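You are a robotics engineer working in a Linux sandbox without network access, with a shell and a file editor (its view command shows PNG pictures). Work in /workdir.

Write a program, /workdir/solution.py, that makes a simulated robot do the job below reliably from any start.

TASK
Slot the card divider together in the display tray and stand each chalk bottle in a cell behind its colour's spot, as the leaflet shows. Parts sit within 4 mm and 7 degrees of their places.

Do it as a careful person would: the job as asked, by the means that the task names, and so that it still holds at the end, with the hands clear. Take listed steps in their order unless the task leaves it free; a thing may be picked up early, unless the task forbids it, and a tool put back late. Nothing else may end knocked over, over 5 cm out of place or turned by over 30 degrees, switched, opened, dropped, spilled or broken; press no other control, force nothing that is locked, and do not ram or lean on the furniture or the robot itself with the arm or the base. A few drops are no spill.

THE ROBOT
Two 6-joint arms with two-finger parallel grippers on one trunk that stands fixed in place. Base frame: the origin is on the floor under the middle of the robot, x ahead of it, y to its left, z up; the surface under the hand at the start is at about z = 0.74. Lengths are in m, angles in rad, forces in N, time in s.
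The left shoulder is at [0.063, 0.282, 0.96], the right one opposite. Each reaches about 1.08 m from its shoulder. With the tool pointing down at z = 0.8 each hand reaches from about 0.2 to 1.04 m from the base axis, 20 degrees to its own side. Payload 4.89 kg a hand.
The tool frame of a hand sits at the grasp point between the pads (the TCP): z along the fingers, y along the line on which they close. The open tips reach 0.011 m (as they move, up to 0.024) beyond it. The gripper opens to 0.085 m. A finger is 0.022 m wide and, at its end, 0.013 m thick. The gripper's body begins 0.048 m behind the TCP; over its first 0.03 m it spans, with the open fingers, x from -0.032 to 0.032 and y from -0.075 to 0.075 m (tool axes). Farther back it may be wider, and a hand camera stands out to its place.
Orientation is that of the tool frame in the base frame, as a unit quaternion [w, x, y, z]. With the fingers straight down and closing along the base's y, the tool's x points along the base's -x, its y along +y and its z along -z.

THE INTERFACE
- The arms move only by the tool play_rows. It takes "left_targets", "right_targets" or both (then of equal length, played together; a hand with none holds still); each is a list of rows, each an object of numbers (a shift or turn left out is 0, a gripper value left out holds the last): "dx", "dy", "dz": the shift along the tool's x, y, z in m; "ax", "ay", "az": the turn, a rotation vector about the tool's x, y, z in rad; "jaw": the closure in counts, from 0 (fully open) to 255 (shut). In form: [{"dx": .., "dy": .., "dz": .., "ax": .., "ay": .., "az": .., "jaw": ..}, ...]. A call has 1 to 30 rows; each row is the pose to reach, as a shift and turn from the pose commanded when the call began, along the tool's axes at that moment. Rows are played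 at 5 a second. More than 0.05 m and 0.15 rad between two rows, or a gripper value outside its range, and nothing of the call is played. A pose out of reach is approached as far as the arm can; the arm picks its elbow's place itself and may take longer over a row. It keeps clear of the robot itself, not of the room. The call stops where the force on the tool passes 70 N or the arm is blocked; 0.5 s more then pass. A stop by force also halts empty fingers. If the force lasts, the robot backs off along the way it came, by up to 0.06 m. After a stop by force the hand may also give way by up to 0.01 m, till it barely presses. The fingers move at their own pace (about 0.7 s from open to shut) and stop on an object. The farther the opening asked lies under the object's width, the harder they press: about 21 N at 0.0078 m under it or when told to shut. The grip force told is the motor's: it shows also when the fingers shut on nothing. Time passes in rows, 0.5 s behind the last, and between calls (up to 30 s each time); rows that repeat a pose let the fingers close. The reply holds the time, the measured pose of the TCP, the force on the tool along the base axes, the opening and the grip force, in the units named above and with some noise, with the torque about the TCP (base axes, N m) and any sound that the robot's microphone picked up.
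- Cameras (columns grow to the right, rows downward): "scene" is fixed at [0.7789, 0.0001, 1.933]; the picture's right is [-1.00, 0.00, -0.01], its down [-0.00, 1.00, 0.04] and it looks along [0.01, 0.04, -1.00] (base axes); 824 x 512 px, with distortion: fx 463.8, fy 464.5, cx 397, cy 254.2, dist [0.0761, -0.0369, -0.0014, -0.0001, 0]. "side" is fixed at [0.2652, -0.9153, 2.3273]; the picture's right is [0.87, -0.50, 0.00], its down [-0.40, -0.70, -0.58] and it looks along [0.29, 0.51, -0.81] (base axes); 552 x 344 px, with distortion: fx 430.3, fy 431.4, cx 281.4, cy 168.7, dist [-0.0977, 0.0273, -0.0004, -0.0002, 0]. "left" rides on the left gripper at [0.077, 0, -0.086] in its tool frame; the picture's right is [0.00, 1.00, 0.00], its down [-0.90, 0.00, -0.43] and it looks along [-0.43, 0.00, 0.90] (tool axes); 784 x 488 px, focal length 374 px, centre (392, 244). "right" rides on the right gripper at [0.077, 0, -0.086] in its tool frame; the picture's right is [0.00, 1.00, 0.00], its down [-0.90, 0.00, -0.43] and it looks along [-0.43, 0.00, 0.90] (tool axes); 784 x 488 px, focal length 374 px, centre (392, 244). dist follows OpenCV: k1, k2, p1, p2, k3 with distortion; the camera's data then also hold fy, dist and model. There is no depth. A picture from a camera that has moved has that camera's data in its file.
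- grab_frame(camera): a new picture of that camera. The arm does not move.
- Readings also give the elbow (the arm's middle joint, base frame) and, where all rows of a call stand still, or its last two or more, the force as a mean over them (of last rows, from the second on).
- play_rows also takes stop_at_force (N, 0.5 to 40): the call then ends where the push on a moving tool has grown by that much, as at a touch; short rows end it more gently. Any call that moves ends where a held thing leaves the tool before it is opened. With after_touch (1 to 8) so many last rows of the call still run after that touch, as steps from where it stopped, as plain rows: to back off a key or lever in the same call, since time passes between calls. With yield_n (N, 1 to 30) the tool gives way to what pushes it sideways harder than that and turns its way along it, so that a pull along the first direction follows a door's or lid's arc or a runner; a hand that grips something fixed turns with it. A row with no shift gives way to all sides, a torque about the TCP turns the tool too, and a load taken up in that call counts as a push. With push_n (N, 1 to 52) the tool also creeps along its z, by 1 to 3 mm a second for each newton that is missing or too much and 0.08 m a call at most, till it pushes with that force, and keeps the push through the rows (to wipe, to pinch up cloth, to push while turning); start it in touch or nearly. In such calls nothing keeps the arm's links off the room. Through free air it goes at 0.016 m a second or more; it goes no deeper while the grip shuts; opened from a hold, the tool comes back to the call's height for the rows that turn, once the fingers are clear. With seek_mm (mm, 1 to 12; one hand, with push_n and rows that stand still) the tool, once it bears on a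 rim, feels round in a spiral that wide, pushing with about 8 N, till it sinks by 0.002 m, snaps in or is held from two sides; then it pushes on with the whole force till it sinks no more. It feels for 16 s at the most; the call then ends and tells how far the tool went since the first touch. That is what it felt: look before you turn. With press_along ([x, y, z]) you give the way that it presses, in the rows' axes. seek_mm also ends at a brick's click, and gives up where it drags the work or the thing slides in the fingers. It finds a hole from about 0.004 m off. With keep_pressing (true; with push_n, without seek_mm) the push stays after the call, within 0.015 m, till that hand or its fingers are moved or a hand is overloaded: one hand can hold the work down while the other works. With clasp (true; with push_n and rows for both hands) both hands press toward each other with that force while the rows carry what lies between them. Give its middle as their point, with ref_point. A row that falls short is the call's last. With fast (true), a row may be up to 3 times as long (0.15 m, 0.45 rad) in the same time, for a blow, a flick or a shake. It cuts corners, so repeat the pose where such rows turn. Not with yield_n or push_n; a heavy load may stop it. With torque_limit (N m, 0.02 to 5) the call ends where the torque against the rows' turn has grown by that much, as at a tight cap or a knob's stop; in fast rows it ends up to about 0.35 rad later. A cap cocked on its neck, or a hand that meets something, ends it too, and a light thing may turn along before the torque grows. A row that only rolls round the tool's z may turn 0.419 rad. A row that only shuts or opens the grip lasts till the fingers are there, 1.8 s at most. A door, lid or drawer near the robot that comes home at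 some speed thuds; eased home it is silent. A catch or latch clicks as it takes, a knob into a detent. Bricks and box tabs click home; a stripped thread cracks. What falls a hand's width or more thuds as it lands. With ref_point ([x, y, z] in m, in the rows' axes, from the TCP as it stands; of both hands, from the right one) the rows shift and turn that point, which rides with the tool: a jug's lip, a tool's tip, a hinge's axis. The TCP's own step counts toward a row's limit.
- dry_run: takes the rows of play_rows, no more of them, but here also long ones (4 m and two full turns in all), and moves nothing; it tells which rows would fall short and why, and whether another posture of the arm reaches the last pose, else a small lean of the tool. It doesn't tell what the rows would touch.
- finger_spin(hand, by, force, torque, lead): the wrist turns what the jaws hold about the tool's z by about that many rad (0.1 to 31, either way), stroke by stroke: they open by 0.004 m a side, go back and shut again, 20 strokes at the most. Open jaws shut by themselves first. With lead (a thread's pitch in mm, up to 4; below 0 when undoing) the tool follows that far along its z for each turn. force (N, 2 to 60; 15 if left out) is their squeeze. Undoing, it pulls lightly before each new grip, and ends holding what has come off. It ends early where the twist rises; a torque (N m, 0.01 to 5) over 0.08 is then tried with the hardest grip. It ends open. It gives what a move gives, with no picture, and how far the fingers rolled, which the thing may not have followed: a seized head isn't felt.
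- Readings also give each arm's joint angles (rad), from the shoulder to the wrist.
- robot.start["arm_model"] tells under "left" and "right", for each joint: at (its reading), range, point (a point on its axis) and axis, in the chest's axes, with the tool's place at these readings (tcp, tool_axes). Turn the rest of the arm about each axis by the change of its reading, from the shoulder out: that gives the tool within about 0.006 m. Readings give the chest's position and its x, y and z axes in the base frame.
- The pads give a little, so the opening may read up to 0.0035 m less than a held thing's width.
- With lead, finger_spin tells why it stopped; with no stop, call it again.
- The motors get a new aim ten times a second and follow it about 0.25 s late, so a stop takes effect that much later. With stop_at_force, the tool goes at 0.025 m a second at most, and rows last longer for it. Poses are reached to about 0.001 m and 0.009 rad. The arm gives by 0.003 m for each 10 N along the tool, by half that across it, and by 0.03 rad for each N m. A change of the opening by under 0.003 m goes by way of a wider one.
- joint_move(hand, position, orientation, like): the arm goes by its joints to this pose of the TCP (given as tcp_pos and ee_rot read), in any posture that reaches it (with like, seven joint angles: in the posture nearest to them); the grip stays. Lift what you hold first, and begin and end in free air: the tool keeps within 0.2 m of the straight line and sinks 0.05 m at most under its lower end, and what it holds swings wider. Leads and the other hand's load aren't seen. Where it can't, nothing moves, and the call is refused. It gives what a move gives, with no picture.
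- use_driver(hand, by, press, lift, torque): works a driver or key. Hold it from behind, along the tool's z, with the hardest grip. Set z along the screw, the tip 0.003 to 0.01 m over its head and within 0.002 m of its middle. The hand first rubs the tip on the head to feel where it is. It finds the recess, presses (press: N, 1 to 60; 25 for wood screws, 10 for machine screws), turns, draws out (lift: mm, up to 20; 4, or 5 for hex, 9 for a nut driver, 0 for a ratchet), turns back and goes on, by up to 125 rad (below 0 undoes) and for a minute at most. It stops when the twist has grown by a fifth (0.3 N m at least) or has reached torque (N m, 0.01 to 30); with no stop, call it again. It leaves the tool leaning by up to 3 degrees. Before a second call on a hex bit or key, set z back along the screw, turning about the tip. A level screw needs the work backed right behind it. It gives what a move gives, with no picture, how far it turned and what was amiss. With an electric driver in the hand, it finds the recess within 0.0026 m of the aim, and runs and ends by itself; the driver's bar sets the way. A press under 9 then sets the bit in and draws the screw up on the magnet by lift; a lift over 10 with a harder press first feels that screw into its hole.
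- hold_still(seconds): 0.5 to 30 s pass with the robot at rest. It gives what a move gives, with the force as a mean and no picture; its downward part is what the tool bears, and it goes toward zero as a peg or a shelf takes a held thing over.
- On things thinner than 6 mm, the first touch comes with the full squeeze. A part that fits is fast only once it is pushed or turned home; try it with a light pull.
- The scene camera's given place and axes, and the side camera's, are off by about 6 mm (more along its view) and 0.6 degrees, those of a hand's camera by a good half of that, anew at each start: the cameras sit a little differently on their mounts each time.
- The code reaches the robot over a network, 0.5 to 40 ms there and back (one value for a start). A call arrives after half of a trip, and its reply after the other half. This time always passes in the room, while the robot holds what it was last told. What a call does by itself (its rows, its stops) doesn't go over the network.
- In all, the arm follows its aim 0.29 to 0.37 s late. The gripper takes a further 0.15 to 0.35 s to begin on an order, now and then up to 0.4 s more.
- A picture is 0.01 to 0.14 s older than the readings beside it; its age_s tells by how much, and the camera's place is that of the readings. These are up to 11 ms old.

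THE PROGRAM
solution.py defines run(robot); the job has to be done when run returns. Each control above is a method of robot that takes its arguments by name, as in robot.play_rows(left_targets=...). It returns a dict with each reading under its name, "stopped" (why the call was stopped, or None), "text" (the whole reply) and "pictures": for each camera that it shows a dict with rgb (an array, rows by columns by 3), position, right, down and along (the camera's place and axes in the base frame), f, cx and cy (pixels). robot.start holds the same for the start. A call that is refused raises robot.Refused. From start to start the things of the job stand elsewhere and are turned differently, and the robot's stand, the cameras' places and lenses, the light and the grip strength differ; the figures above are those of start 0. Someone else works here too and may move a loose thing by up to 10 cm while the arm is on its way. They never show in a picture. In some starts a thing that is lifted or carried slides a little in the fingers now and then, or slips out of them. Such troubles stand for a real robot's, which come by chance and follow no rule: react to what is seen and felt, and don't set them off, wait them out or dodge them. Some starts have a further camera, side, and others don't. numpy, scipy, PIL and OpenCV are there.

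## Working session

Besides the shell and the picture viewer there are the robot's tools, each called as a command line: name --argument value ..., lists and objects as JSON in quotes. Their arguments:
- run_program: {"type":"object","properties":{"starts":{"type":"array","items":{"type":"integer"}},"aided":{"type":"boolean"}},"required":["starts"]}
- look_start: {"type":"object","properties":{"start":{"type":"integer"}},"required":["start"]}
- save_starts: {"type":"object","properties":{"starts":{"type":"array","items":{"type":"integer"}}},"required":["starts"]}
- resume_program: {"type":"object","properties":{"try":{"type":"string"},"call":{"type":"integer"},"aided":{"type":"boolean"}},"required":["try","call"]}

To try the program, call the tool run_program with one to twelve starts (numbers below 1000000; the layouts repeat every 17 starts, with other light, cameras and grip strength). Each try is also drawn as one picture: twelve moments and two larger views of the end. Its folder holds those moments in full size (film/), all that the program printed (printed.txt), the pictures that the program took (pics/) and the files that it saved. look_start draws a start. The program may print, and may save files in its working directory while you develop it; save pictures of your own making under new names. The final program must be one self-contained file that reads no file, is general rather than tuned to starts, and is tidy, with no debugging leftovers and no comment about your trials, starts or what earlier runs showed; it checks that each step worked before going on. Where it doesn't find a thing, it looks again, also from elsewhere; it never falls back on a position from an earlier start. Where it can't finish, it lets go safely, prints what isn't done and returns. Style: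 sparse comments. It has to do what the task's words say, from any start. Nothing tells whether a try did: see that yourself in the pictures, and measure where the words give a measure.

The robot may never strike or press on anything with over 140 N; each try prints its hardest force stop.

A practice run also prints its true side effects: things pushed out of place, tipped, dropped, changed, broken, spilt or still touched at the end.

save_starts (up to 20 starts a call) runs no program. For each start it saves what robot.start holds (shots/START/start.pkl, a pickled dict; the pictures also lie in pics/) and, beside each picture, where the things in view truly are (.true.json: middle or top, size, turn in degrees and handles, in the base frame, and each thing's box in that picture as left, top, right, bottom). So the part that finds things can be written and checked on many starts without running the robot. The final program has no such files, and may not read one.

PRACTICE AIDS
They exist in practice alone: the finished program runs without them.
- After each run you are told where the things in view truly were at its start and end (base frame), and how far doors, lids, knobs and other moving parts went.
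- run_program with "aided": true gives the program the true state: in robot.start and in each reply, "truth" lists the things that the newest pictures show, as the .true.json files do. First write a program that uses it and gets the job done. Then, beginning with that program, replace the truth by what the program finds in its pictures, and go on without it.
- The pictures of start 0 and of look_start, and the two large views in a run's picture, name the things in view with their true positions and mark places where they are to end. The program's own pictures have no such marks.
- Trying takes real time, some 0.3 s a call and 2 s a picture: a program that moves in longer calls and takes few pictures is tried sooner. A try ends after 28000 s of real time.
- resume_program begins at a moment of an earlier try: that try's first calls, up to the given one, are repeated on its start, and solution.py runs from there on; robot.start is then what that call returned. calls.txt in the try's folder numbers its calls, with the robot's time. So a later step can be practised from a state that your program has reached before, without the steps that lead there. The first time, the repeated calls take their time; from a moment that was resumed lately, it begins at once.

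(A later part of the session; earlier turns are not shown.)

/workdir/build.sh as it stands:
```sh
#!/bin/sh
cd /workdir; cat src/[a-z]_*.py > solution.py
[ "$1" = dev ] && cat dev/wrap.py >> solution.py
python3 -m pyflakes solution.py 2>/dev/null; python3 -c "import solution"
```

```bash
cd /workdir && cat src/c_tray.py src/d_strips.py src/e_bottles.py; cat dev/wrap.py; ls dev
```

```text
class Tray:
    """Its frame lies in the middle of the rim, x from the spots' wall to the back and y to the left."""

    def __init__(self, x, y, z=RIM, yaw=0.0):
        self.values = np.array([x, y, z, yaw], float)
        self.middle, self.yaw, self.axes = self.values[:3], yaw, turn(yaw)
        self.floor = z - TRAY_DEPTH

    def point(self, x, y, z=0.0):
        return self.middle + self.axes @ [x, y, z]

    def local(self, points):
        return (np.asarray(points) - self.middle) @ self.axes

    def corners(self, z=0.0, grow=0.0):
        x, y = TRAY_HALF + grow
        return np.array([self.point(i * x, j * y, z) for i, j in ((1, 1), (1, -1), (-1, -1), (-1, 1))])

    def covers(self, p, grow=0.0):
        return bool(np.all(np.abs(self.local(p)[:2]) < TRAY_HALF + grow))

    def cell(self, row, column):
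        return self.point((0.5 - row) * PITCH, (1.5 - column) * PITCH, -TRAY_DEPTH)

    def within(self, view, points, z, margin):
        """Whether the lines of sight to the points cross the tray's inside at height z."""
        rays = points - view.place
        crossing = view.place + rays * (z - view.place[2]) / np.minimum(rays[:, 2:], -1e-6)
        return np.all(np.abs(self.local(crossing)[:, :2]) < TRAY_HALF - margin, axis=1)

    def edges(self, view, rough=False):
        """The floor's and the rim's edges; if rough, only those that bound the dark floor in the picture."""
        top, bottom, outer = self.corners(), self.corners(-TRAY_DEPTH), self.corners(0, WALL)
        found = []
        for i in range(4):
            count = 24 if i % 2 == 0 else 48
            floor, tangents = line(bottom[i], bottom[i - 1], count, 0.08)
            rim, _ = line(top[i], top[i - 1], count)
            channel = "shade" if rough else "light"
            found += [Edge(view, floor, tangents, floor + 0.01 * UP, channel, self.within(view, floor, RIM, 0.003)),
                      Edge(view, rim, tangents, outer[i], channel, self.within(view, rim, self.floor, 0.003) | (not rough))]
        return found


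def find_tray(view):
    """The tray by its brown floor, seen through the opening, inside a white rim."""
    best, found = 0.6, None
    for patch, points in view.blobs("brown", 0.003, RIM - TRAY_DEPTH):
        patch, free = patch[::2, ::2], view.free[::2, ::2]

        def score(x):
            tray = Tray(x[0], x[1], RIM, x[2])
            floor = view.render([tray.corners(-TRAY_DEPTH)], 2) & view.render([tray.corners()], 2)
            return overlap(floor & free, patch)

        middle = np.median(points, axis=0)
        start = max(([middle[0], middle[1], yaw] for yaw in range(-75, 90, 15)), key=score)
        value, x = climb(score, start, [0.01, 0.01, 6])
        if value > best and view.sees(Tray(x[0], x[1], RIM, x[2]).corners()).sum() >= 3:
            spread = [0.01, 0.01, 0.004, 3]
            x, _, _ = fit_edges(lambda t: Tray(*t).edges(view, True), [x[0], x[1], RIM, x[2]], spread, (10, 5))
            x, _, agreeing = fit_edges(lambda t: Tray(*t).edges(view), x, spread, (3, 2))
            if agreeing > 0.7:
                best, found = value, Tray(*x)
    return found


def calibrate(tray, groups):
    """Fits the tray and, for each group of views, the mount of the camera that took them."""
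    def model(x, rough=False):
        edges = []
        for k, views in enumerate(groups):
            for view in views:
                view.set_mount(x[4 + 6 * k:10 + 6 * k])
                edges += Tray(*x[:4]).edges(view, rough)
        return edges

    x = np.concatenate([at_height(tray.middle, RIM), [tray.yaw]] + [views[0].mount for views in groups])
    spread = [0.01, 0.01, 0.0002, 2] + ([0.004] * 3 + [0.008] * 3) * len(groups)
    x, _, _ = fit_edges(lambda at: model(at, True), x, spread, (24, 14, 8, 4))
    x, _, agreeing = fit_edges(model, x, spread, (4, 2.5, 2))
    model(x)
    return Tray(*x[:4]) if agreeing > 0.8 else None


def refit_tray(tray, views):
    """The tray by its rim alone, for when it is no longer empty."""
    x, _, agreeing = fit_edges(lambda at: [e for view in views for e in Tray(*at).edges(view)[1::2]],
                               tray.values, [0.002, 0.002, 0.0001, 0.5], (5, 3, 2))
    return Tray(*x) if agreeing > 0.8 else tray


def read_spots(tray, views):
    """The colours of the spots on the front wall from left to right, or None."""
    spots = []
    for column in range(4):
        patch = np.array([tray.point(-TRAY_HALF[0] - WALL, (1.5 - column) * PITCH + y, z)
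                          for y in np.linspace(-0.008, 0.008, 9) for z in np.linspace(-0.05, -0.008, 22)])
        counts = {paint: sum(np.sum(view.sample(view.mask(paint), view.pixel(patch)) * view.sees(patch))
                             for view in views if tray.local(view.place)[0] < -0.08) for paint in COLOURS}
        spots.append(max(counts, key=counts.get) if max(counts.values()) > 20 else None)
    return spots if set(spots) == set(COLOURS) else None


class Strip:
    """Its frame lies in the middle of the top edge, x along that edge and z up."""

    def __init__(self, length, x, y, z, yaw, pitch=0.0):
        self.length, self.values = length, np.array([x, y, z, yaw, pitch], float)
        self.top, self.yaw, self.pitch = self.values[:3], yaw, pitch
        self.axes = turn(yaw) @ rot([0, -np.radians(pitch), 0])

    def point(self, x, y=0.0, z=0.0):
        return self.top + self.axes @ [x, y, z]

    def corners(self):
        return self.top + box([-self.length / 2, -CARD / 2, -STRIP_HEIGHT], [self.length / 2, CARD / 2, 0]) @ self.axes.T

    def edges(self, view, usable=lambda points: True):
        half = self.length / 2
        points, tangents = line(self.point(0.004 - half), self.point(half - 0.004), round(self.length * 1000) - 7, 0)
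        found = [Crest(view, points, tangents, points + CARD * self.axes[:, 1], "light", usable(points))]
        ahead, aside, _ = (view.place - self.top) @ self.axes
        for end in (-half, half):
            face = np.sign(aside) * np.sign(half - ahead * np.sign(end)) * CARD / 2
            points, tangents = line(self.point(end, face, -0.004), self.point(end, face, -0.018), 12, 0)
            found.append(Edge(view, points, tangents, self.point(0, face, -0.01), "brown",
                              usable(points) & (abs(aside) > 0.03)))
        return found


def fit_strip(strip, views, spread, reaches, usable=lambda points: True):
    """The strip where the views show it, or None; spread is along, across, up, yaw and pitch."""
    def moved(x):
        return Strip(strip.length, *(strip.top + turn(strip.yaw) @ x[:3]), *(strip.values[3:] + x[3:]))

    x, errors, agreeing = fit_edges(lambda at: [e for view in views for e in moved(at).edges(view, usable)],
                                    np.zeros(5), spread, reaches)
    found = moved(x)
    found.errors, found.agreeing = errors, agreeing
    return found if agreeing > 0.5 else None


class Block:
    """The grooved block; its yaw points from the short strips to the long one."""

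    def __init__(self, x, y, yaw):
        self.values = np.array([x, y, yaw], float)
        self.foot, self.yaw = np.array([x, y, TABLE]), yaw

    def corners(self):
        return self.foot + box(-BLOCK * [0.5, 0.5, 0], BLOCK * [0.5, 0.5, 1]) @ turn(self.yaw).T

    def strip(self, groove):
        top = self.foot + GROOVES[groove] * flat(self.yaw) + (GROOVE_FLOOR + STRIP_HEIGHT) * UP
        return Strip(SHORT if groove else LONG, *top, self.yaw - 90)

    def match(self, view, patch, grooves, shrink):
        shape = view.render([self.corners()] + [self.strip(k).corners() for k in grooves], shrink)
        return overlap(shape & view.free[::shrink, ::shrink], patch[::shrink, ::shrink])


def find_block(view, grooves, tray, known=None):
    """The block with strips in the given grooves, by its outline."""
    best, found = 0.8, None
    for patch, points in view.blobs("brown", 0.008, TABLE + BLOCK[2], bridge=5):
        middle = np.median(points, axis=0)
        if tray.covers(middle, 0.02):
            continue
        yaws = range(0, 360, 20) if known is None else known.yaw + np.arange(-60, 61, 20)
        starts = [(*middle[:2], yaw) for yaw in yaws] + ([] if known is None else [known.values])
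        rough = [climb(lambda x: Block(*x).match(view, patch, grooves, 4), start, [0.02, 0.02, 10], 1) for start in starts]
        for _, start in sorted(rough, key=lambda result: -result[0])[:3]:
            value, x = climb(lambda x: Block(*x).match(view, patch, grooves, 2), start, [0.006, 0.006, 3])
            if value > best and view.sees(Block(*x).corners()).sum() >= 4:
                best, found = value, Block(*x)
                found.value = value
    return found


class Bottle:
    """Known by the middle of its foot and the direction of its axis."""

    def __init__(self, paint, foot, axis=UP):
        self.paint, self.foot, self.axis = paint, np.array(foot, float), unit(np.array(axis, float))
        self.standing = self.axis[2] > 0.9

    def point(self, height):
        return self.foot + height * self.axis

    def near(self, other):
        return np.linalg.norm(self.point(0.06) - other.point(0.06)) < 0.03

    def distance(self, points):
        height = (points - self.foot) @ self.axis
        radial = np.linalg.norm(points - self.foot - height[:, None] * self.axis, axis=1)
        return min(np.hypot(np.maximum(radial - radius, 0), np.maximum(np.maximum(height - top, -height), 0)).min()
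                   for top, radius in ((0.078, BODY), CAP[1]))

    def rings(self, profile):
        first = unit(np.cross(self.axis, [1.0, 0, 0] if self.standing else UP))
        circle = CIRCLE @ [first, np.cross(self.axis, first)]
        return np.vstack([self.point(height) + radius * circle for height, radius in profile])

    def hull(self):
        return self.rings(CAP + SHOULDER + (() if self.standing else HEEL))

    def votes(self, view):
        """The picture's votes within the outline of the coloured parts, less what the label hides of them."""
        pixels = np.clip(view.pixel(self.hull()), 0, np.array(view.shape[::-1]) - 1).astype(int)
        (left, top), (right, bottom) = pixels.min(axis=0), pixels.max(axis=0) + 1
        eye = (view.place - self.foot) @ self.axis
        parts = (SHOULDER, CAP) + (() if self.standing else (HEEL, LABEL))
        painted = np.zeros((bottom - top, right - left), bool)
        for part in sorted(parts, key=lambda p: min(eye - p[0][0], p[-1][0] - eye)):
            painted[view.render([self.rings(part)], window=(left, top, right, bottom))] = part is not LABEL
        return view.votes(self.paint)[top:bottom, left:right][painted]

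    def edges(self, view):
        """The far arcs of an upright bottle's cap and shoulder, which show above the divider."""
        away = heading(self.foot - view.place)
        outward = np.array([flat(away + angle) for angle in range(-100, 101, 8)])
        return [Edge(view, self.point(height) + radius * outward, np.cross(outward, UP), self.point(height), self.paint)
                for height, radius in (CAP[1], SHOULDER[1])]

    def shares(self, views):
        """For each view that shows most of the bottle, how well it agrees: 1 at best."""
        found = [self.votes(view) for view in views if view.sees(self.hull()).mean() > 0.6]
        return [votes.sum() / np.abs(votes).sum() for votes in found if np.abs(votes).sum() > 0.4 * len(votes) > 0]


def fit_bottle(make, steps, views, halvings=3):
    """The best of the bottles make(parameters), starting from zero."""
    return make(climb(lambda x: sum(make(x).votes(view).sum() for view in views), np.zeros(len(steps)), steps, halvings)[1])


def refit_bottle(bottle, views, step=0.004, halvings=4):
    """The bottle near where it was, standing or lying as before."""
    def make(x):
        spin = turn(x[2] if len(x) > 2 else 0)
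        return Bottle(bottle.paint, bottle.point(0.06) + [x[0], x[1], 0] - 0.06 * spin @ bottle.axis, spin @ bottle.axis)

    steps = [step, step] if bottle.standing else [step, step, 2000 * step]
    return fit_bottle(make, steps, views, halvings)


def bottle_in_cell(bottle, views):
    """The bottle as it stands in the tray near there, or None."""
    rough = refit_bottle(bottle, views, 0.002, 1)
    if min(rough.shares(views), default=0) < 0.35 or not rough.near(bottle):
        return None
    x, errors, _ = fit_edges(lambda at: [e for view in views for e in Bottle(bottle.paint, at).edges(view)],
                             rough.foot, [0.003, 0.003, 0.0001], (6, 4, 2))
    return Bottle(bottle.paint, x) if errors.max() < 0.001 else None


def find_bottles(views, paint, tray):
    """The bottles of a colour on the table on which two or more views agree."""
    found, tried = [], []
    for view in views:
        room = cv2.distanceTransform(view.mask(paint).astype(np.uint8), cv2.DIST_L2, 3)
        peaks = np.argwhere((room > 6) & (room == cv2.dilate(room, np.ones((21, 21), np.uint8))))[:, ::-1]
        for peak in peaks:
            high, low = view.on_level(peak, TABLE + 0.07), view.on_level(peak, TABLE + BODY)
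            if tray.covers(high, 0.02) or not 0.4 < high[0] < 1.25 or abs(high[1]) > 0.9:
                continue
            if any(np.linalg.norm(high - p) < 0.005 for p in tried) or any(covers(b, view, peak) for b in found):
                continue
            tried.append(high)
            lying = [Bottle(paint, low - 0.065 * flat(yaw), flat(yaw)) for yaw in range(0, 360, 20)]
            guesses = Bottle(paint, at_height(high, TABLE)), max(lying, key=lambda b: b.votes(view).sum())
            for guess in guesses:
                bottle = refit_bottle(guess, [view], 0.008, 1)
                if min(bottle.shares([view]), default=0) < 0.55:
                    continue
                bottle = refit_bottle(bottle, views, 0.004, 2)
                shares = bottle.shares(views)
                least = 0.75 if bottle.standing else 0.65
                if len(shares) > 1 and min(shares) > least and not any(bottle.near(other) for other in found):
                    found.append(bottle)
                    break
    return found


def covers(bottle, view, pixel):
    return view.render([bottle.rings(HEEL + SHOULDER), bottle.rings(CAP)])[pixel[1], pixel[0]]


# ---- development wrapper: logs only ----
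_run = run


def run(robot):
    import sys, pickle, traceback, inspect, time
    from scipy.optimize import linear_sum_assignment as lsa
    out = sys.stdout
    sys.stdout = open("log.txt", "w", buffering=1)
    np.set_printoptions(suppress=True, precision=4, linewidth=200)
    S = dict(n=0, r=dict(robot.start), held={}, known=[dict(t) for t in robot.start.get("truth", [])], events=[], hands={})

    def where():
        return "/".join(f.function for f in inspect.stack(0)[::-1] if f.function in vars(Job) and f.function != "do" or f.function in ("lower",))

    def event(*a):
        print(*a)
        S["events"].append(" ".join(map(str, a))[:150])

    def nearest(names, p):
        c = [t for t in S["r"].get("truth", []) if any(n in t["name"] for n in names)]
        return min(c, key=lambda t: np.linalg.norm(np.array(t["centre"]) - p)) if c else None

    def watch(r):
        S["r"].update(r)
        clock = S["r"]["clock"]
        extra = [l for l in r.get("text", "").split("\n") if l and not l.startswith(("left", "right", "chest", "clock", "stopped"))]
        if extra and "clock" in r:
            print("TEXT", clock, extra)
        if r.get("stopped"):
            print("STOP", clock, where(), r["stopped"][:50], "L", r["left_tcp_pos"], "R", r["right_tcp_pos"])
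        if "truth" not in r:
            return
        for side, h in S["hands"].items():
            if h.holding and "clock" in r:
                p = np.array(r[side + "_tcp_pos"]); R = Rotation.from_quat(np.roll(r[side + "_ee_rot"], -1)).as_matrix()
                H = S["held"].get(side)
                t = nearest([H["name"]] if H else ["strip", "bottle"], p + (R @ H["rel"] if H else -0.03 * UP))
                if not t:
                    continue
                rel = R.T @ (np.array(t["centre"]) - p)
                if not H:
                    S["held"][side] = dict(name=t["name"], rel=rel, t=clock, z=p[2]); print("grip", clock, t["name"], r[side + "_grip_width"], r[side + "_gripper_force"], np.round(tool_angles(R)), np.round(rel * 1000, 1))
                elif np.linalg.norm(rel - H["rel"]) > 0.0018:
                    print("SLID", clock, "after %.1f s dz %.3f" % (clock - H["t"], p[2] - H["z"]), t["name"], np.round(R @ (rel - H["rel"]) * 1000, 1), t["centre"], t["yaw"], t["tilt"], t["foot_top_z"], r[side + "_grip_width"])
                    H["rel"] = rel
            elif not h.holding:
                S["held"].pop(side, None)
        for name in {t["name"] for t in r["truth"]}:
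            A = [t for t in r["truth"] if t["name"] == name]; B = [k for k in S["known"] if k["name"] == name]
            D = np.array([[np.linalg.norm(np.array(k["centre"]) - t["centre"]) ** 0.5 for k in B] for t in A]).reshape(len(A), len(B))
            ii, jj = lsa(D)
            for i, j in zip(ii, jj):
                if D[i, j] ** 2 > 0.005:
                    if not any(H["name"] == name for H in S["held"].values()):
                        print("MOVED", clock, where(), name, B[j]["centre"], A[i]["centre"], B[j]["yaw"], A[i]["yaw"], A[i]["tilt"], "R", S["r"]["right_tcp_pos"], "L", S["r"]["left_tcp_pos"])
                    B[j].update(A[i])
            S["known"].extend(dict(A[i]) for i in range(len(A)) if i not in ii)

    class Proxy:
        Refused, state = robot.Refused, S
        start = {k: v for k, v in robot.start.items() if k != "truth"}

        def __getattr__(self, name):
            def call(**kw):
                S["calls"] = S.get("calls", 0) + 1
                r = inject(robot, name, kw, where(), S) if "inject" in globals() else None
                r = r or getattr(robot, name)(**kw)
                watch(r)
                S["last"] = r
                return {k: v for k, v in r.items() if k != "truth"}
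            return call

    look, init, play, grip = Hand.look, Hand.__init__, Hand._play, Hand.grip

    def logged_look(self):
        view = look(self)
        r = S["last"]; pic = dict(r["pictures"][self.side]); pic["png"] = cv2.imencode(".png", pic.pop("rgb"))[1]; S["n"] += 1
        pickle.dump(dict(pic=pic, truth=r.get("truth"), p=self.tcp, R=self.axes, side=self.side, w=self.width, mount=self.mount, call=S["calls"]),
                    open("%03d_%s_%s.pkl" % (S["n"], self.side, where().split("/")[-1]), "wb"))
        return view

    def logged_init(self, *a):
        init(self, *a); S["hands"][self.side] = self

    def logged_play(self, poses, jaw=None, touch=None):
        try:
            ok = play(self, poses, jaw, touch)
        except Lost:
            event("LOST", S["r"]["clock"], "call", S["calls"], where(), self.tcp)
            raise
        S.setdefault("errs", []).append(self.tcp - poses[-1][0] if ok else np.zeros(3))
        return ok

    def logged_grip(self, *a):
        ok = grip(self, *a)
        print("call", S["calls"], where(), "grip", ok, self.width)
        watch({k: v for k, v in S["r"].items() if k not in ("text", "stopped")})
        return ok

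    feel = Job.feel_down

    def logged_feel(self, hand, tcp, enough, nudges, force=5):
        n = S["calls"]
        t = nearest(["strip", "bottle"], hand.tcp - 0.03 * UP)
        print("call", n, "feel", where(), "aim", tcp, "thing", t and (t["centre"], t["yaw"], t["tilt"], t["foot_top_z"]), "tcp", hand.tcp)
        ok = feel(self, hand, tcp, enough, nudges, force)
        print("   felt", ok, "calls", S["calls"] - n, "above %.4f" % (hand.tcp[2] - tcp[2]), S["r"][hand.side + "_force"])
        if S["calls"] - n > 2:
            event("NUDGED", where(), S["calls"] - n, ok)
        return ok

    inspect_, see_ = Job.inspect_cell, Job.see_divider

    def logged_inspect(self, cell, views):
        ok = inspect_(self, cell, views)
        m = self.tray.cell(*cell); t = nearest(["bottle"], m + 0.055 * UP); b = self.cells.get(cell)
        print("CELL", cell, ok, "seen", b and np.round((b.foot - m)[:2] * 1000, 1), "true", t and (np.round((t["centre"] - m)[:2] * 1000, 1), t["tilt"]), where())
        if not ok and b:
            event("OFFCELL", cell, b and np.round((b.foot - m)[:2] * 1000, 1))
        return ok

    def logged_see(self, slots, views):
        strips = see_(self, slots, views)
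        for slot, q in zip(slots, strips):
            seat = self.seat(slot); t = nearest(["long" if slot is None else "short"], seat.top)
            print("STRIP", slot, q and np.round(np.r_[(q.top - seat.top) * 1000, q.yaw, q.pitch, q.agreeing], 1), "true", t and (np.round((t["centre"] - seat.top + 0.035 * UP) * 1000, 1), t["yaw"], t["tilt"]))
        return strips

    right_ = Job.right_bottle

    def logged_right(self, bottle):
        print("RIGHTING call", S["calls"], bottle.paint, bottle.point(0.055), round(heading(bottle.axis)))
        right_(self, bottle)
        print("RIGHTED", [(t["centre"], t["tilt"]) for t in S["known"] if bottle.paint in t["name"]])

    Job.right_bottle = logged_right
    Job.inspect_cell, Job.see_divider = logged_inspect, logged_see
    Hand.look, Hand.__init__, Hand._play, Hand.grip, Job.feel_down = logged_look, logged_init, logged_play, logged_grip, logged_feel
    t0 = time.process_time()
    try:
        _run(Proxy())
    except Exception:
        traceback.print_exc(file=sys.stdout)
    E = np.array(S.get("errs", [[0, 0, 0]])) * 1000
    print("aim errors", E.std(0), np.percentile(np.abs(E), 98, axis=0), "cpu %.0f" % (time.process_time() - t0), "clock", S["r"]["clock"], "calls", S.get("calls"), "pics", S["n"])
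    lines = open("log.txt").read().split("\n")
    sys.stdout = out
    print("\n".join(S["events"][:8] + [l[:200] for l in lines if l.startswith(("Not ", "The ", "Trace")) or "Error" in l]))
aided2.py
base0.py
base1.py
base2.py
drop_bottles.py
drop_strips.py
lib.py
mounts.pkl
sub.py
t1.py
t10.py
t2.py
t3.py
t3b.py
t4.py
t4b.py
t4c.py
t4d.py
t4e.py
t5.py
t6.py
t7.py
t8.py
t9.py
util.py
wrap.py
```

```bash
cd /workdir && ./build.sh dev && tail -5 solution.py
```

```text
    E = np.array(S.get("errs", [[0, 0, 0]])) * 1000
    print("aim errors", E.std(0), np.percentile(np.abs(E), 98, axis=0), "cpu %.0f" % (time.process_time() - t0), "clock", S["r"]["clock"], "calls", S.get("calls"), "pics", S["n"])
    lines = open("log.txt").read().split("\n")
    sys.stdout = out
    print("\n".join(S["events"][:8] + [l[:200] for l in lines if l.startswith(("Not ", "The ", "Trace")) or "Error" in l]))
```

run_program --starts '[24,25,26,27,28,29,30,31,32,33,34,35]' --aided true

```text
start 24: the program ran to its end; ended at 604 s after 274 calls; force stops 0; side effects: none; picture: runs/019_start24/film.png
truly, at the start (base frame, m): long divider strip middle [0.9, 0.14, 0.783], turned -108.0 degrees; short divider strip middle [0.743, 0.191, 0.783], turned -108.0 degrees; short divider strip middle [0.796, 0.174, 0.783], turned -108.0 degrees; short divider strip middle [0.848, 0.157, 0.783], turned -108.0 degrees; red chalk bottle middle [0.844, -0.527, 0.795], turned 142.0 degrees; red chalk bottle middle [0.662, -0.485, 0.795], turned 9.0 degrees; yellow chalk bottle middle [0.643, -0.336, 0.795], turned -95.0 degrees; yellow chalk bottle middle [0.843, -0.4, 0.795], turned -56.0 degrees; blue chalk bottle middle [0.735, -0.319, 0.795], turned 34.0 degrees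; blue chalk bottle middle [0.741, -0.4, 0.795], turned 82.0 degrees; green chalk bottle middle [0.908, -0.287, 0.795], turned 41.0 degrees; green chalk bottle middle [0.66, -0.41, 0.795], turned -43.0 degrees; display tray middle [0.74, -0.1, 0.775], turned -90.0 degrees; grooved block middle [0.822, 0.165, 0.752], turned -108.0 degrees
truly, at the end (base frame, m): long divider strip middle [0.741, -0.099, 0.785], turned -90.0 degrees; short divider strip middle [0.741, -0.046, 0.785], turned -1.0 degrees; short divider strip middle [0.741, -0.099, 0.785], turned 0.0 degrees; short divider strip middle [0.741, -0.152, 0.785], turned 0.0 degrees; red chalk bottle middle [0.714, -0.017, 0.805], turned -165.0 degrees; red chalk bottle middle [0.766, -0.022, 0.805], turned 78.0 degrees; yellow chalk bottle middle [0.767, -0.072, 0.805], turned -74.0 degrees; yellow chalk bottle middle [0.713, -0.072, 0.805], turned 0.0 degrees; blue chalk bottle middle [0.767, -0.126, 0.805], turned 79.0 degrees; blue chalk bottle middle [0.713, -0.127, 0.805], turned 104.0 degrees; green chalk bottle middle [0.713, -0.181, 0.805], turned 80.0 degrees; green chalk bottle middle [0.767, -0.179, 0.805], turned -22.0 degrees
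The divider is built and all bottles stand in their cells.

start 25: the program ran to its end; ended at 299 s after 131 calls; force stops 0; side effects: none; picture: runs/019_start25/film.png
truly, at the start (base frame, m): long divider strip middle [0.919, 0.151, 0.783], turned -79.0 degrees; short divider strip middle [0.757, 0.12, 0.783], turned -79.0 degrees; short divider strip middle [0.811, 0.13, 0.783], turned -79.0 degrees; short divider strip middle [0.865, 0.141, 0.783], turned -79.0 degrees; red chalk bottle middle [0.886, -0.536, 0.795], turned 128.0 degrees; red chalk bottle middle [0.756, -0.512, 0.795], turned 19.0 degrees; yellow chalk bottle middle [0.717, -0.308, 0.795], turned -107.0 degrees; yellow chalk bottle middle [1.064, -0.362, 0.795], turned -81.0 degrees; blue chalk bottle middle [0.812, -0.33, 0.795], turned -79.0 degrees; blue chalk bottle middle [0.889, -0.444, 0.795], turned 69.0 degrees; green chalk bottle middle [0.971, -0.318, 0.795], turned -163.0 degrees; green chalk bottle middle [0.775, -0.41, 0.795], turned -69.0 degrees; grooved block middle [0.838, 0.135, 0.752], turned -79.0 degrees
truly, at the end (base frame, m): long divider strip middle [0.84, -0.099, 0.785], turned -90.0 degrees; short divider strip middle [0.84, -0.046, 0.785], turned 0.0 degrees; short divider strip middle [0.777, 0.124, 0.765], turned -79.0 degrees; short divider strip middle [0.865, 0.141, 0.783], turned -79.0 degrees; red chalk bottle middle [0.886, -0.536, 0.795], turned 128.0 degrees; red chalk bottle middle [0.756, -0.512, 0.795], turned 19.0 degrees; yellow chalk bottle middle [0.717, -0.308, 0.795], turned -107.0 degrees; yellow chalk bottle middle [1.064, -0.362, 0.795], turned -81.0 degrees; blue chalk bottle middle [0.812, -0.33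, 0.795], turned -79.0 degrees; blue chalk bottle middle [0.889, -0.444, 0.795], turned 69.0 degrees; green chalk bottle middle [0.971, -0.318, 0.795], turned -163.0 degrees; green chalk bottle middle [0.775, -0.41, 0.795], turned -69.0 degrees
LOST 228.8 call 94 set_short_strip/carry_strip/take_strip [0.8114 0.1326 0.9182]
Not finished: no strip could be taken from the block. Still to place: 2 of the 4 strips and 8 of the 8 bottles.

start 26: the program ran to its end; ended at 650 s after 298 calls; force stops 0; side effects: none; picture: runs/019_start26/film.png
truly, at the start (base frame, m): long divider strip middle [0.995, 0.373, 0.783], turned -110.0 degrees; short divider strip middle [0.84, 0.428, 0.783], turned -110.0 degrees; short divider strip middle [0.892, 0.409, 0.783], turned -110.0 degrees; short divider strip middle [0.943, 0.391, 0.783], turned -110.0 degrees; red chalk bottle middle [0.883, -0.351, 0.795], turned -11.0 degrees; red chalk bottle middle [0.721, -0.35, 0.795], turned 21.0 degrees; yellow chalk bottle middle [0.759, -0.128, 0.795], turned -105.0 degrees; yellow chalk bottle middle [0.964, -0.28, 0.795], turned -116.0 degrees; blue chalk bottle middle [0.838, -0.15, 0.795], turned 37.0 degrees; blue chalk bottle middle [0.856, -0.26, 0.795], turned 111.0 degrees; green chalk bottle middle [0.988, -0.117, 0.795], turned -146.0 degrees; green chalk bottle middle [0.746, -0.267, 0.795], turned -78.0 degrees
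truly, at the end (base frame, m): long divider strip middle [0.841, 0.049, 0.785], turned 90.0 degrees; short divider strip middle [0.841, 0.102, 0.785], turned 0.0 degrees; short divider strip middle [0.84, 0.049, 0.785], turned 0.0 degrees; short divider strip middle [0.84, -0.004, 0.785], turned 0.0 degrees; red chalk bottle middle [0.815, 0.128, 0.805], turned 22.0 degrees; red chalk bottle middle [0.866, 0.129, 0.805], turned 53.0 degrees; yellow chalk bottle middle [0.867, 0.077, 0.805], turned -65.0 degrees; yellow chalk bottle middle [0.814, 0.076, 0.805], turned -77.0 degrees; blue chalk bottle middle [0.868, 0.022, 0.805], turned 77.0 degrees; blue chalk bottle middle [0.815, 0.021, 0.805], turned 131.0 degrees; green chalk bottle middle [0.815, -0.031, 0.805], turned -108.0 degrees; green chalk bottle middle [0.867, -0.029, 0.805], turned -62.0 degrees; grooved block middle [0.918, 0.4, 0.752], turned -110.0 degrees
OFFCELL (0, 2) [ 1.4 -2.8]
OFFCELL (1, 0) [-0.9 -3.4]
The divider is built and all bottles stand in their cells.

start 27: the program ran to its end; ended at 590 s after 267 calls; force stops 0; side effects: none; picture: runs/019_start27/film.png
truly, at the start (base frame, m): long divider strip middle [0.89, 0.293, 0.783], turned -91.0 degrees; short divider strip middle [0.725, 0.295, 0.783], turned -91.0 degrees; short divider strip middle [0.78, 0.295, 0.783], turned -91.0 degrees; short divider strip middle [0.835, 0.294, 0.783], turned -91.0 degrees; red chalk bottle middle [0.891, -0.355, 0.795], turned 132.0 degrees; red chalk bottle middle [0.724, -0.396, 0.795], turned -17.0 degrees; yellow chalk bottle middle [0.697, -0.172, 0.795], turned -94.0 degrees; yellow chalk bottle middle [0.936, -0.266, 0.795], turned -61.0 degrees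; blue chalk bottle middle [0.811, -0.144, 0.795], turned 59.0 degrees; blue chalk bottle middle [0.79, -0.295, 0.795], turned 126.0 degrees; green chalk bottle middle [0.924, -0.168, 0.795], turned -22.0 degrees; green chalk bottle middle [0.678, -0.274, 0.795], turned -59.0 degrees; grooved block middle [0.808, 0.294, 0.752], turned -91.0 degrees; display tray middle [0.79, 0.05, 0.775], turned -90.0 degrees
truly, at the end (base frame, m): long divider strip middle [0.79, 0.05, 0.785], turned -90.0 degrees; short divider strip middle [0.79, 0.102, 0.785], turned 0.0 degrees; short divider strip middle [0.79, 0.05, 0.785], turned 0.0 degrees; short divider strip middle [0.79, -0.003, 0.785], turned 0.0 degrees; red chalk bottle middle [0.764, 0.129, 0.805], turned 166.0 degrees; red chalk bottle middle [0.817, 0.129, 0.805], turned 36.0 degrees; yellow chalk bottle middle [0.817, 0.074, 0.805], turned -79.0 degrees; yellow chalk bottle middle [0.763, 0.075, 0.805], turned -21.0 degrees; blue chalk bottle middle [0.765, 0.023, 0.805], turned 70.0 degrees; blue chalk bottle middle [0.817, 0.024, 0.805], turned -180.0 degrees; green chalk bottle middle [0.765, -0.03, 0.805], turned 20.0 degrees; green chalk bottle middle [0.817, -0.03, 0.805], turned -43.0 degrees; grooved block middle [0.808, 0.294, 0.752], turned -91.0 degrees
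The divider is built and all bottles stand in their cells.

start 28: the program ran to its end; ended at 618 s after 281 calls; force stops 0; side effects: none; picture: runs/019_start28/film.png
truly, at the start (base frame, m): long divider strip middle [0.959, 0.239, 0.783], turned -65.0 degrees; short divider strip middle [0.81, 0.17, 0.783], turned -65.0 degrees; short divider strip middle [0.859, 0.193, 0.783], turned -65.0 degrees; short divider strip middle [0.909, 0.216, 0.783], turned -65.0 degrees; red chalk bottle middle [0.878, -0.489, 0.795], turned 140.0 degrees; red chalk bottle middle [0.789, -0.539, 0.795], turned 6.0 degrees; yellow chalk bottle middle [0.676, -0.282, 0.795], turned -118.0 degrees; yellow chalk bottle middle [0.867, -0.411, 0.795], turned 75.0 degrees; blue chalk bottle middle [0.766, -0.315, 0.795], turned 32.0 degrees; blue chalk bottle middle [0.786, -0.443, 0.795], turned 105.0 degrees; green chalk bottle middle [0.948, -0.328, 0.795], turned -166.0 degrees; green chalk bottle middle [0.703, -0.409, 0.795], turned -37.0 degrees; grooved block middle [0.884, 0.204, 0.752], turned -65.0 degrees
truly, at the end (base frame, m): long divider strip middle [0.789, -0.101, 0.785], turned -90.0 degrees; short divider strip middle [0.789, -0.048, 0.785], turned 0.0 degrees; short divider strip middle [0.789, -0.101, 0.785], turned 0.0 degrees; short divider strip middle [0.789, -0.154, 0.785], turned 0.0 degrees; red chalk bottle middle [0.762, -0.02, 0.805], turned -171.0 degrees; red chalk bottle middle [0.814, -0.02, 0.805], turned 75.0 degrees; yellow chalk bottle middle [0.815, -0.073, 0.805], turned -103.0 degrees; yellow chalk bottle middle [0.763, -0.076, 0.805], turned 131.0 degrees; blue chalk bottle middle [0.815, -0.129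, 0.805], turned 166.0 degrees; blue chalk bottle middle [0.762, -0.126, 0.805], turned 130.0 degrees; green chalk bottle middle [0.762, -0.181, 0.805], turned -125.0 degrees; green chalk bottle middle [0.814, -0.179, 0.805], turned -18.0 degrees
OFFCELL (0, 2) [-1.4 -2.7]
The divider is built and all bottles stand in their cells.

start 29: the program ran to its end; ended at 161 s after 64 calls; force stops 0; side effects: none; picture: runs/019_start29/film.png
truly, at the start (base frame, m): long divider strip middle [0.97, 0.273, 0.783], turned -56.0 degrees; short divider strip middle [0.833, 0.182, 0.783], turned -56.0 degrees; short divider strip middle [0.878, 0.212, 0.783], turned -56.0 degrees; short divider strip middle [0.924, 0.243, 0.783], turned -56.0 degrees; red chalk bottle middle [0.856, -0.47, 0.795], turned 142.0 degrees; red chalk bottle middle [0.775, -0.458, 0.795], turned 14.0 degrees; yellow chalk bottle middle [0.679, -0.226, 0.795], turned -107.0 degrees; yellow chalk bottle middle [0.918, -0.35, 0.795], turned -140.0 degrees; blue chalk bottle middle [0.769, -0.267, 0.795], turned 36.0 degrees; blue chalk bottle middle [0.828, -0.361, 0.795], turned 59.0 degrees; green chalk bottle middle [0.957, -0.272, 0.795], turned 158.0 degrees; green chalk bottle middle [0.706, -0.393, 0.795], turned 79.0 degrees
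truly, at the end (base frame, m): long divider strip middle [1.006, 0.297, 0.757], turned -56.0 degrees; short divider strip middle [0.832, 0.181, 0.783], turned -56.0 degrees; short divider strip middle [0.878, 0.212, 0.783], turned -56.0 degrees; short divider strip middle [0.924, 0.242, 0.783], turned -56.0 degrees; red chalk bottle middle [0.856, -0.47, 0.795], turned 142.0 degrees; red chalk bottle middle [0.775, -0.458, 0.795], turned 14.0 degrees; yellow chalk bottle middle [0.679, -0.226, 0.795], turned -107.0 degrees; yellow chalk bottle middle [0.918, -0.35, 0.795], turned -140.0 degrees; blue chalk bottle middle [0.769, -0.267, 0.795], turned 36.0 degrees; blue chalk bottle middle [0.828, -0.361, 0.795], turned 59.0 degrees; green chalk bottle middle [0.957, -0.272, 0.795], turned 158.0 degrees; green chalk bottle middle [0.706, -0.393, 0.795], turned 79.0 degrees
LOST 107.4 call 40 set_long_strip/carry_strip/take_strip [0.9668 0.2752 0.9109]
Not finished: no strip could be taken from the block. Still to place: 4 of the 4 strips and 8 of the 8 bottles.

start 30: the program ran to its end; ended at 594 s after 266 calls; force stops 0; side effects: none; picture: runs/019_start30/film.png
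truly, at the start (base frame, m): long divider strip middle [0.853, 0.284, 0.783], turned -91.0 degrees; short divider strip middle [0.688, 0.287, 0.783], turned -91.0 degrees; short divider strip middle [0.743, 0.286, 0.783], turned -91.0 degrees; short divider strip middle [0.798, 0.285, 0.783], turned -91.0 degrees; red chalk bottle middle [0.829, -0.468, 0.795], turned 155.0 degrees; red chalk bottle middle [0.65, -0.475, 0.795], turned 14.0 degrees; yellow chalk bottle middle [0.641, -0.237, 0.795], turned -82.0 degrees; yellow chalk bottle middle [0.893, -0.29, 0.795], turned -135.0 degrees; blue chalk bottle middle [0.733, -0.265, 0.795], turned 54.0 degrees; blue chalk bottle middle [0.757, -0.385, 0.795], turned 82.0 degrees; green chalk bottle middle [0.881, -0.193, 0.795], turned 12.0 degrees; green chalk bottle middle [0.638, -0.313, 0.795], turned -101.0 degrees; display tray middle [0.74, -0.05, 0.775], turned -90.0 degrees; grooved block middle [0.771, 0.286, 0.752], turned -91.0 degrees
truly, at the end (base frame, m): long divider strip middle [0.74, -0.051, 0.785], turned -90.0 degrees; short divider strip middle [0.739, 0.003, 0.785], turned 0.0 degrees; short divider strip middle [0.739, -0.05, 0.785], turned 0.0 degrees; short divider strip middle [0.74, -0.104, 0.785], turned 0.0 degrees; red chalk bottle middle [0.714, 0.03, 0.805], turned -168.0 degrees; red chalk bottle middle [0.767, 0.028, 0.805], turned 70.0 degrees; yellow chalk bottle middle [0.766, -0.023, 0.805], turned -67.0 degrees; yellow chalk bottle middle [0.714, -0.024, 0.805], turned -99.0 degrees; blue chalk bottle middle [0.766, -0.077, 0.805], turned 98.0 degrees; blue chalk bottle middle [0.713, -0.077, 0.805], turned 107.0 degrees; green chalk bottle middle [0.714, -0.131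, 0.805], turned 48.0 degrees; green chalk bottle middle [0.766, -0.131, 0.805], turned -86.0 degrees; grooved block middle [0.771, 0.286, 0.752], turned -91.0 degrees
The divider is built and all bottles stand in their cells.

start 31: the program ran to its end; ended at 767 s after 333 calls; force stops 0; side effects: none; picture: runs/019_start31/film.png
truly, at the start (base frame, m): long divider strip middle [0.807, 0.272, 0.783], turned -84.0 degrees; short divider strip middle [0.643, 0.254, 0.783], turned -84.0 degrees; short divider strip middle [0.698, 0.26, 0.783], turned -84.0 degrees; short divider strip middle [0.752, 0.266, 0.783], turned -84.0 degrees; red chalk bottle middle [0.78, -0.472, 0.795], turned 179.0 degrees; red chalk bottle middle [0.646, -0.457, 0.795], turned 16.0 degrees; yellow chalk bottle middle [0.615, -0.25, 0.795], turned -92.0 degrees; yellow chalk bottle middle [0.939, -0.317, 0.795], turned -147.0 degrees; blue chalk bottle middle [0.753, -0.256, 0.795], turned 63.0 degrees; blue chalk bottle middle [0.839, -0.394, 0.795], turned 65.0 degrees; green chalk bottle middle [0.735, -0.342, 0.795], turned 175.0 degrees; green chalk bottle middle [0.654, -0.346, 0.795], turned -30.0 degrees; grooved block middle [0.725, 0.263, 0.752], turned -84.0 degrees; display tray middle [0.74, -0.05, 0.775], turned -90.0 degrees
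truly, at the end (base frame, m): long divider strip middle [0.741, -0.05, 0.785], turned -90.0 degrees; short divider strip middle [0.741, 0.004, 0.785], turned 0.0 degrees; short divider strip middle [0.74, -0.05, 0.785], turned 0.0 degrees; short divider strip middle [0.74, -0.103, 0.785], turned 0.0 degrees; red chalk bottle middle [0.717, 0.028, 0.805], turned -145.0 degrees; red chalk bottle middle [0.767, 0.03, 0.805], turned 71.0 degrees; yellow chalk bottle middle [0.769, -0.024, 0.805], turned -76.0 degrees; yellow chalk bottle middle [1.043, -0.274, 0.762], turned 78.0 degrees; blue chalk bottle middle [0.768, -0.078, 0.805], turned 106.0 degrees; blue chalk bottle middle [0.714, -0.075, 0.805], turned 121.0 degrees; green chalk bottle middle [0.714, -0.129, 0.805], turned -167.0 degrees; green chalk bottle middle [0.769, -0.13, 0.805], turned -12.0 degrees; grooved block middle [0.725, 0.263, 0.752], turned -84.0 degrees
LOST 101.1 call 38 set_long_strip/carry_strip/take_strip [0.8072 0.2739 0.9006]
LOST 526.0 call 230 fill_row/stand_in_cell [ 0.7803 -0.4724  0.9646]
LOST 567.4 call 247 fill_row/stand_in_cell [ 0.782  -0.4707  0.9828]
LOST 675.3 call 292 fill_row/stand_in_cell [ 0.9388 -0.3159  0.9796]
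LOST 727.3 call 315 fill_row/right_bottle [ 1.0055 -0.2973  0.9502]
Not finished: a fallen yellow bottle is out of reach. Still to place: 1 of the 8 bottles.

start 32: the program ran to its end; ended at 684 s after 296 calls; force stops 0; side effects: none; picture: runs/019_start32/film.png
truly, at the start (base frame, m): long divider strip middle [0.789, 0.155, 0.783], turned -119.0 degrees; short divider strip middle [0.645, 0.236, 0.783], turned -119.0 degrees; short divider strip middle [0.693, 0.209, 0.783], turned -119.0 degrees; short divider strip middle [0.741, 0.182, 0.783], turned -119.0 degrees; red chalk bottle middle [0.788, -0.55, 0.795], turned 157.0 degrees; red chalk bottle middle [0.696, -0.542, 0.795], turned -30.0 degrees; yellow chalk bottle middle [0.622, -0.337, 0.795], turned -109.0 degrees; yellow chalk bottle middle [0.92, -0.476, 0.795], turned -105.0 degrees; blue chalk bottle middle [0.76, -0.356, 0.795], turned 58.0 degrees; blue chalk bottle middle [0.733, -0.464, 0.795], turned 101.0 degrees; green chalk bottle middle [0.836, -0.358, 0.795], turned -157.0 degrees; green chalk bottle middle [0.629, -0.439, 0.795], turned -27.0 degrees; grooved block middle [0.717, 0.195, 0.752], turned -119.0 degrees
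truly, at the end (base frame, m): long divider strip middle [0.741, -0.15, 0.785], turned -90.0 degrees; short divider strip middle [0.741, -0.096, 0.785], turned 0.0 degrees; short divider strip middle [0.742, -0.149, 0.785], turned 0.0 degrees; short divider strip middle [0.741, -0.203, 0.785], turned 0.0 degrees; red chalk bottle middle [0.715, -0.069, 0.805], turned -165.0 degrees; red chalk bottle middle [0.767, -0.069, 0.805], turned 38.0 degrees; yellow chalk bottle middle [0.767, -0.124, 0.805], turned -91.0 degrees; yellow chalk bottle middle [0.713, -0.123, 0.805], turned -49.0 degrees; blue chalk bottle middle [0.714, -0.177, 0.805], turned 73.0 degrees; blue chalk bottle middle [0.767, -0.177, 0.805], turned 155.0 degrees; green chalk bottle middle [0.714, -0.229, 0.805], turned 168.0 degrees; green chalk bottle middle [0.767, -0.23, 0.805], turned -7.0 degrees; grooved block middle [0.717, 0.195, 0.752], turned -119.0 degrees; display tray middle [0.741, -0.149, 0.775], turned -90.0 degrees
LOST 231.6 call 94 set_short_strip/carry_strip/take_strip [0.6921 0.209  0.9188]
LOST 447.6 call 191 fill_row/stand_in_cell [ 0.6967 -0.5409  0.9996]
The divider is built and all bottles stand in their cells.

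start 33: the program ran to its end; ended at 590 s after 269 calls; force stops 0; side effects: none; picture: runs/019_start33/film.png
truly, at the start (base frame, m): long divider strip middle [0.899, 0.193, 0.783], turned -68.0 degrees; short divider strip middle [0.746, 0.133, 0.783], turned -68.0 degrees; short divider strip middle [0.797, 0.153, 0.783], turned -68.0 degrees; short divider strip middle [0.848, 0.173, 0.783], turned -68.0 degrees; red chalk bottle middle [0.743, -0.529, 0.795], turned 159.0 degrees; red chalk bottle middle [0.661, -0.52, 0.795], turned 14.0 degrees; yellow chalk bottle middle [0.655, -0.333, 0.795], turned 27.0 degrees; yellow chalk bottle middle [0.878, -0.447, 0.795], turned -150.0 degrees; blue chalk bottle middle [0.743, -0.308, 0.795], turned 119.0 degrees; blue chalk bottle middle [0.732, -0.416, 0.795], turned 90.0 degrees; green chalk bottle middle [0.905, -0.302, 0.795], turned 167.0 degrees; green chalk bottle middle [0.636, -0.431, 0.795], turned -36.0 degrees; display tray middle [0.74, -0.1, 0.775], turned -90.0 degrees; grooved block middle [0.823, 0.163, 0.752], turned -68.0 degrees
truly, at the end (base frame, m): long divider strip middle [0.739, -0.099, 0.785], turned -90.0 degrees; short divider strip middle [0.739, -0.046, 0.785], turned 0.0 degrees; short divider strip middle [0.739, -0.099, 0.785], turned 0.0 degrees; short divider strip middle [0.739, -0.152, 0.785], turned 0.0 degrees; red chalk bottle middle [0.713, -0.021, 0.805], turned -159.0 degrees; red chalk bottle middle [0.765, -0.019, 0.805], turned 86.0 degrees; yellow chalk bottle middle [0.766, -0.073, 0.805], turned 48.0 degrees; yellow chalk bottle middle [0.713, -0.072, 0.805], turned -91.0 degrees; blue chalk bottle middle [0.713, -0.126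, 0.805], turned 134.0 degrees; blue chalk bottle middle [0.766, -0.126, 0.805], turned 144.0 degrees; green chalk bottle middle [0.713, -0.18, 0.805], turned -153.0 degrees; green chalk bottle middle [0.766, -0.179, 0.805], turned -13.0 degrees
The divider is built and all bottles stand in their cells.

start 34: the program ran to its end; ended at 605 s after 275 calls; force stops 0; side effects: none; picture: runs/019_start34/film.png
truly, at the start (base frame, m): long divider strip middle [0.95, 0.401, 0.783], turned -74.0 degrees; short divider strip middle [0.791, 0.357, 0.783], turned -74.0 degrees; short divider strip middle [0.844, 0.372, 0.783], turned -74.0 degrees; short divider strip middle [0.897, 0.387, 0.783], turned -74.0 degrees; red chalk bottle middle [0.751, -0.365, 0.795], turned 135.0 degrees; red chalk bottle middle [0.617, -0.384, 0.795], turned -5.0 degrees; yellow chalk bottle middle [0.646, -0.158, 0.795], turned -86.0 degrees; yellow chalk bottle middle [0.963, -0.206, 0.795], turned -125.0 degrees; blue chalk bottle middle [0.875, -0.09, 0.795], turned 41.0 degrees; blue chalk bottle middle [0.819, -0.276, 0.795], turned 127.0 degrees; green chalk bottle middle [0.751, -0.159, 0.795], turned -50.0 degrees; green chalk bottle middle [0.66, -0.237, 0.795], turned -16.0 degrees; grooved block middle [0.871, 0.379, 0.752], turned -74.0 degrees; display tray middle [0.74, 0.05, 0.775], turned -90.0 degrees
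truly, at the end (base frame, m): long divider strip middle [0.741, 0.05, 0.785], turned -90.0 degrees; short divider strip middle [0.741, 0.103, 0.785], turned 0.0 degrees; short divider strip middle [0.741, 0.05, 0.785], turned 0.0 degrees; short divider strip middle [0.741, -0.002, 0.785], turned 0.0 degrees; red chalk bottle middle [0.714, 0.13, 0.805], turned 173.0 degrees; red chalk bottle middle [0.767, 0.13, 0.805], turned 35.0 degrees; yellow chalk bottle middle [0.768, 0.077, 0.805], turned -58.0 degrees; yellow chalk bottle middle [0.714, 0.077, 0.805], turned -87.0 degrees; blue chalk bottle middle [0.714, 0.023, 0.805], turned 67.0 degrees; blue chalk bottle middle [0.767, 0.024, 0.805], turned 164.0 degrees; green chalk bottle middle [0.717, -0.031, 0.805], turned -39.0 degrees; green chalk bottle middle [0.767, -0.029, 0.805], turned -1.0 degrees; grooved block middle [0.87, 0.379, 0.752], turned -74.0 degrees
OFFCELL (1, 1) [-2.4  1.6]
The divider is built and all bottles stand in their cells.

start 35: the program ran to its end; ended at 226 s after 79 calls; force stops 0; side effects: none; picture: runs/019_start35/film.png
truly, at the start (base frame, m): long divider strip middle [0.804, 0.282, 0.783], turned -70.0 degrees; short divider strip middle [0.649, 0.226, 0.783], turned -70.0 degrees; short divider strip middle [0.701, 0.245, 0.783], turned -70.0 degrees; short divider strip middle [0.753, 0.264, 0.783], turned -70.0 degrees; red chalk bottle middle [0.805, -0.486, 0.795], turned 174.0 degrees; red chalk bottle middle [0.64, -0.518, 0.795], turned -18.0 degrees; yellow chalk bottle middle [0.638, -0.305, 0.795], turned -62.0 degrees; yellow chalk bottle middle [0.948, -0.377, 0.795], turned -119.0 degrees; blue chalk bottle middle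 [0.719, -0.317, 0.795], turned 34.0 degrees; blue chalk bottle middle [0.858, -0.416, 0.795], turned 78.0 degrees; green chalk bottle middle [0.901, -0.252, 0.795], turned 160.0 degrees; green chalk bottle middle [0.737, -0.398, 0.795], turned -14.0 degrees; grooved block middle [0.727, 0.254, 0.752], turned -70.0 degrees; display tray middle [0.74, -0.1, 0.775], turned -90.0 degrees
truly, at the end (base frame, m): long divider strip middle [0.739, -0.101, 0.785], turned -90.0 degrees; short divider strip middle [0.649, 0.226, 0.783], turned -70.0 degrees; short divider strip middle [0.701, 0.245, 0.783], turned -70.0 degrees; short divider strip middle [0.753, 0.264, 0.783], turned -70.0 degrees; red chalk bottle middle [0.805, -0.486, 0.795], turned 174.0 degrees; red chalk bottle middle [0.64, -0.518, 0.795], turned -18.0 degrees; yellow chalk bottle middle [0.638, -0.305, 0.795], turned -62.0 degrees; yellow chalk bottle middle [0.948, -0.377, 0.795], turned -119.0 degrees; blue chalk bottle middle [0.719, -0.317, 0.795], turned 34.0 degrees; blue chalk bottle middle [0.858, -0.416, 0.795], turned 78.0 degrees; green chalk bottle middle [0.901, -0.252, 0.795], turned 160.0 degrees; green chalk bottle middle [0.737, -0.398, 0.795], turned -14.0 degrees; grooved block middle [0.727, 0.254, 0.752], turned -70.0 degrees
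LOST 113.4 call 42 set_long_strip/carry_strip/feel_down [ 0.74   -0.0968  0.8459]
Not finished: no strip could be taken from the block. Still to place: 4 of the 4 strips and 8 of the 8 bottles.
```

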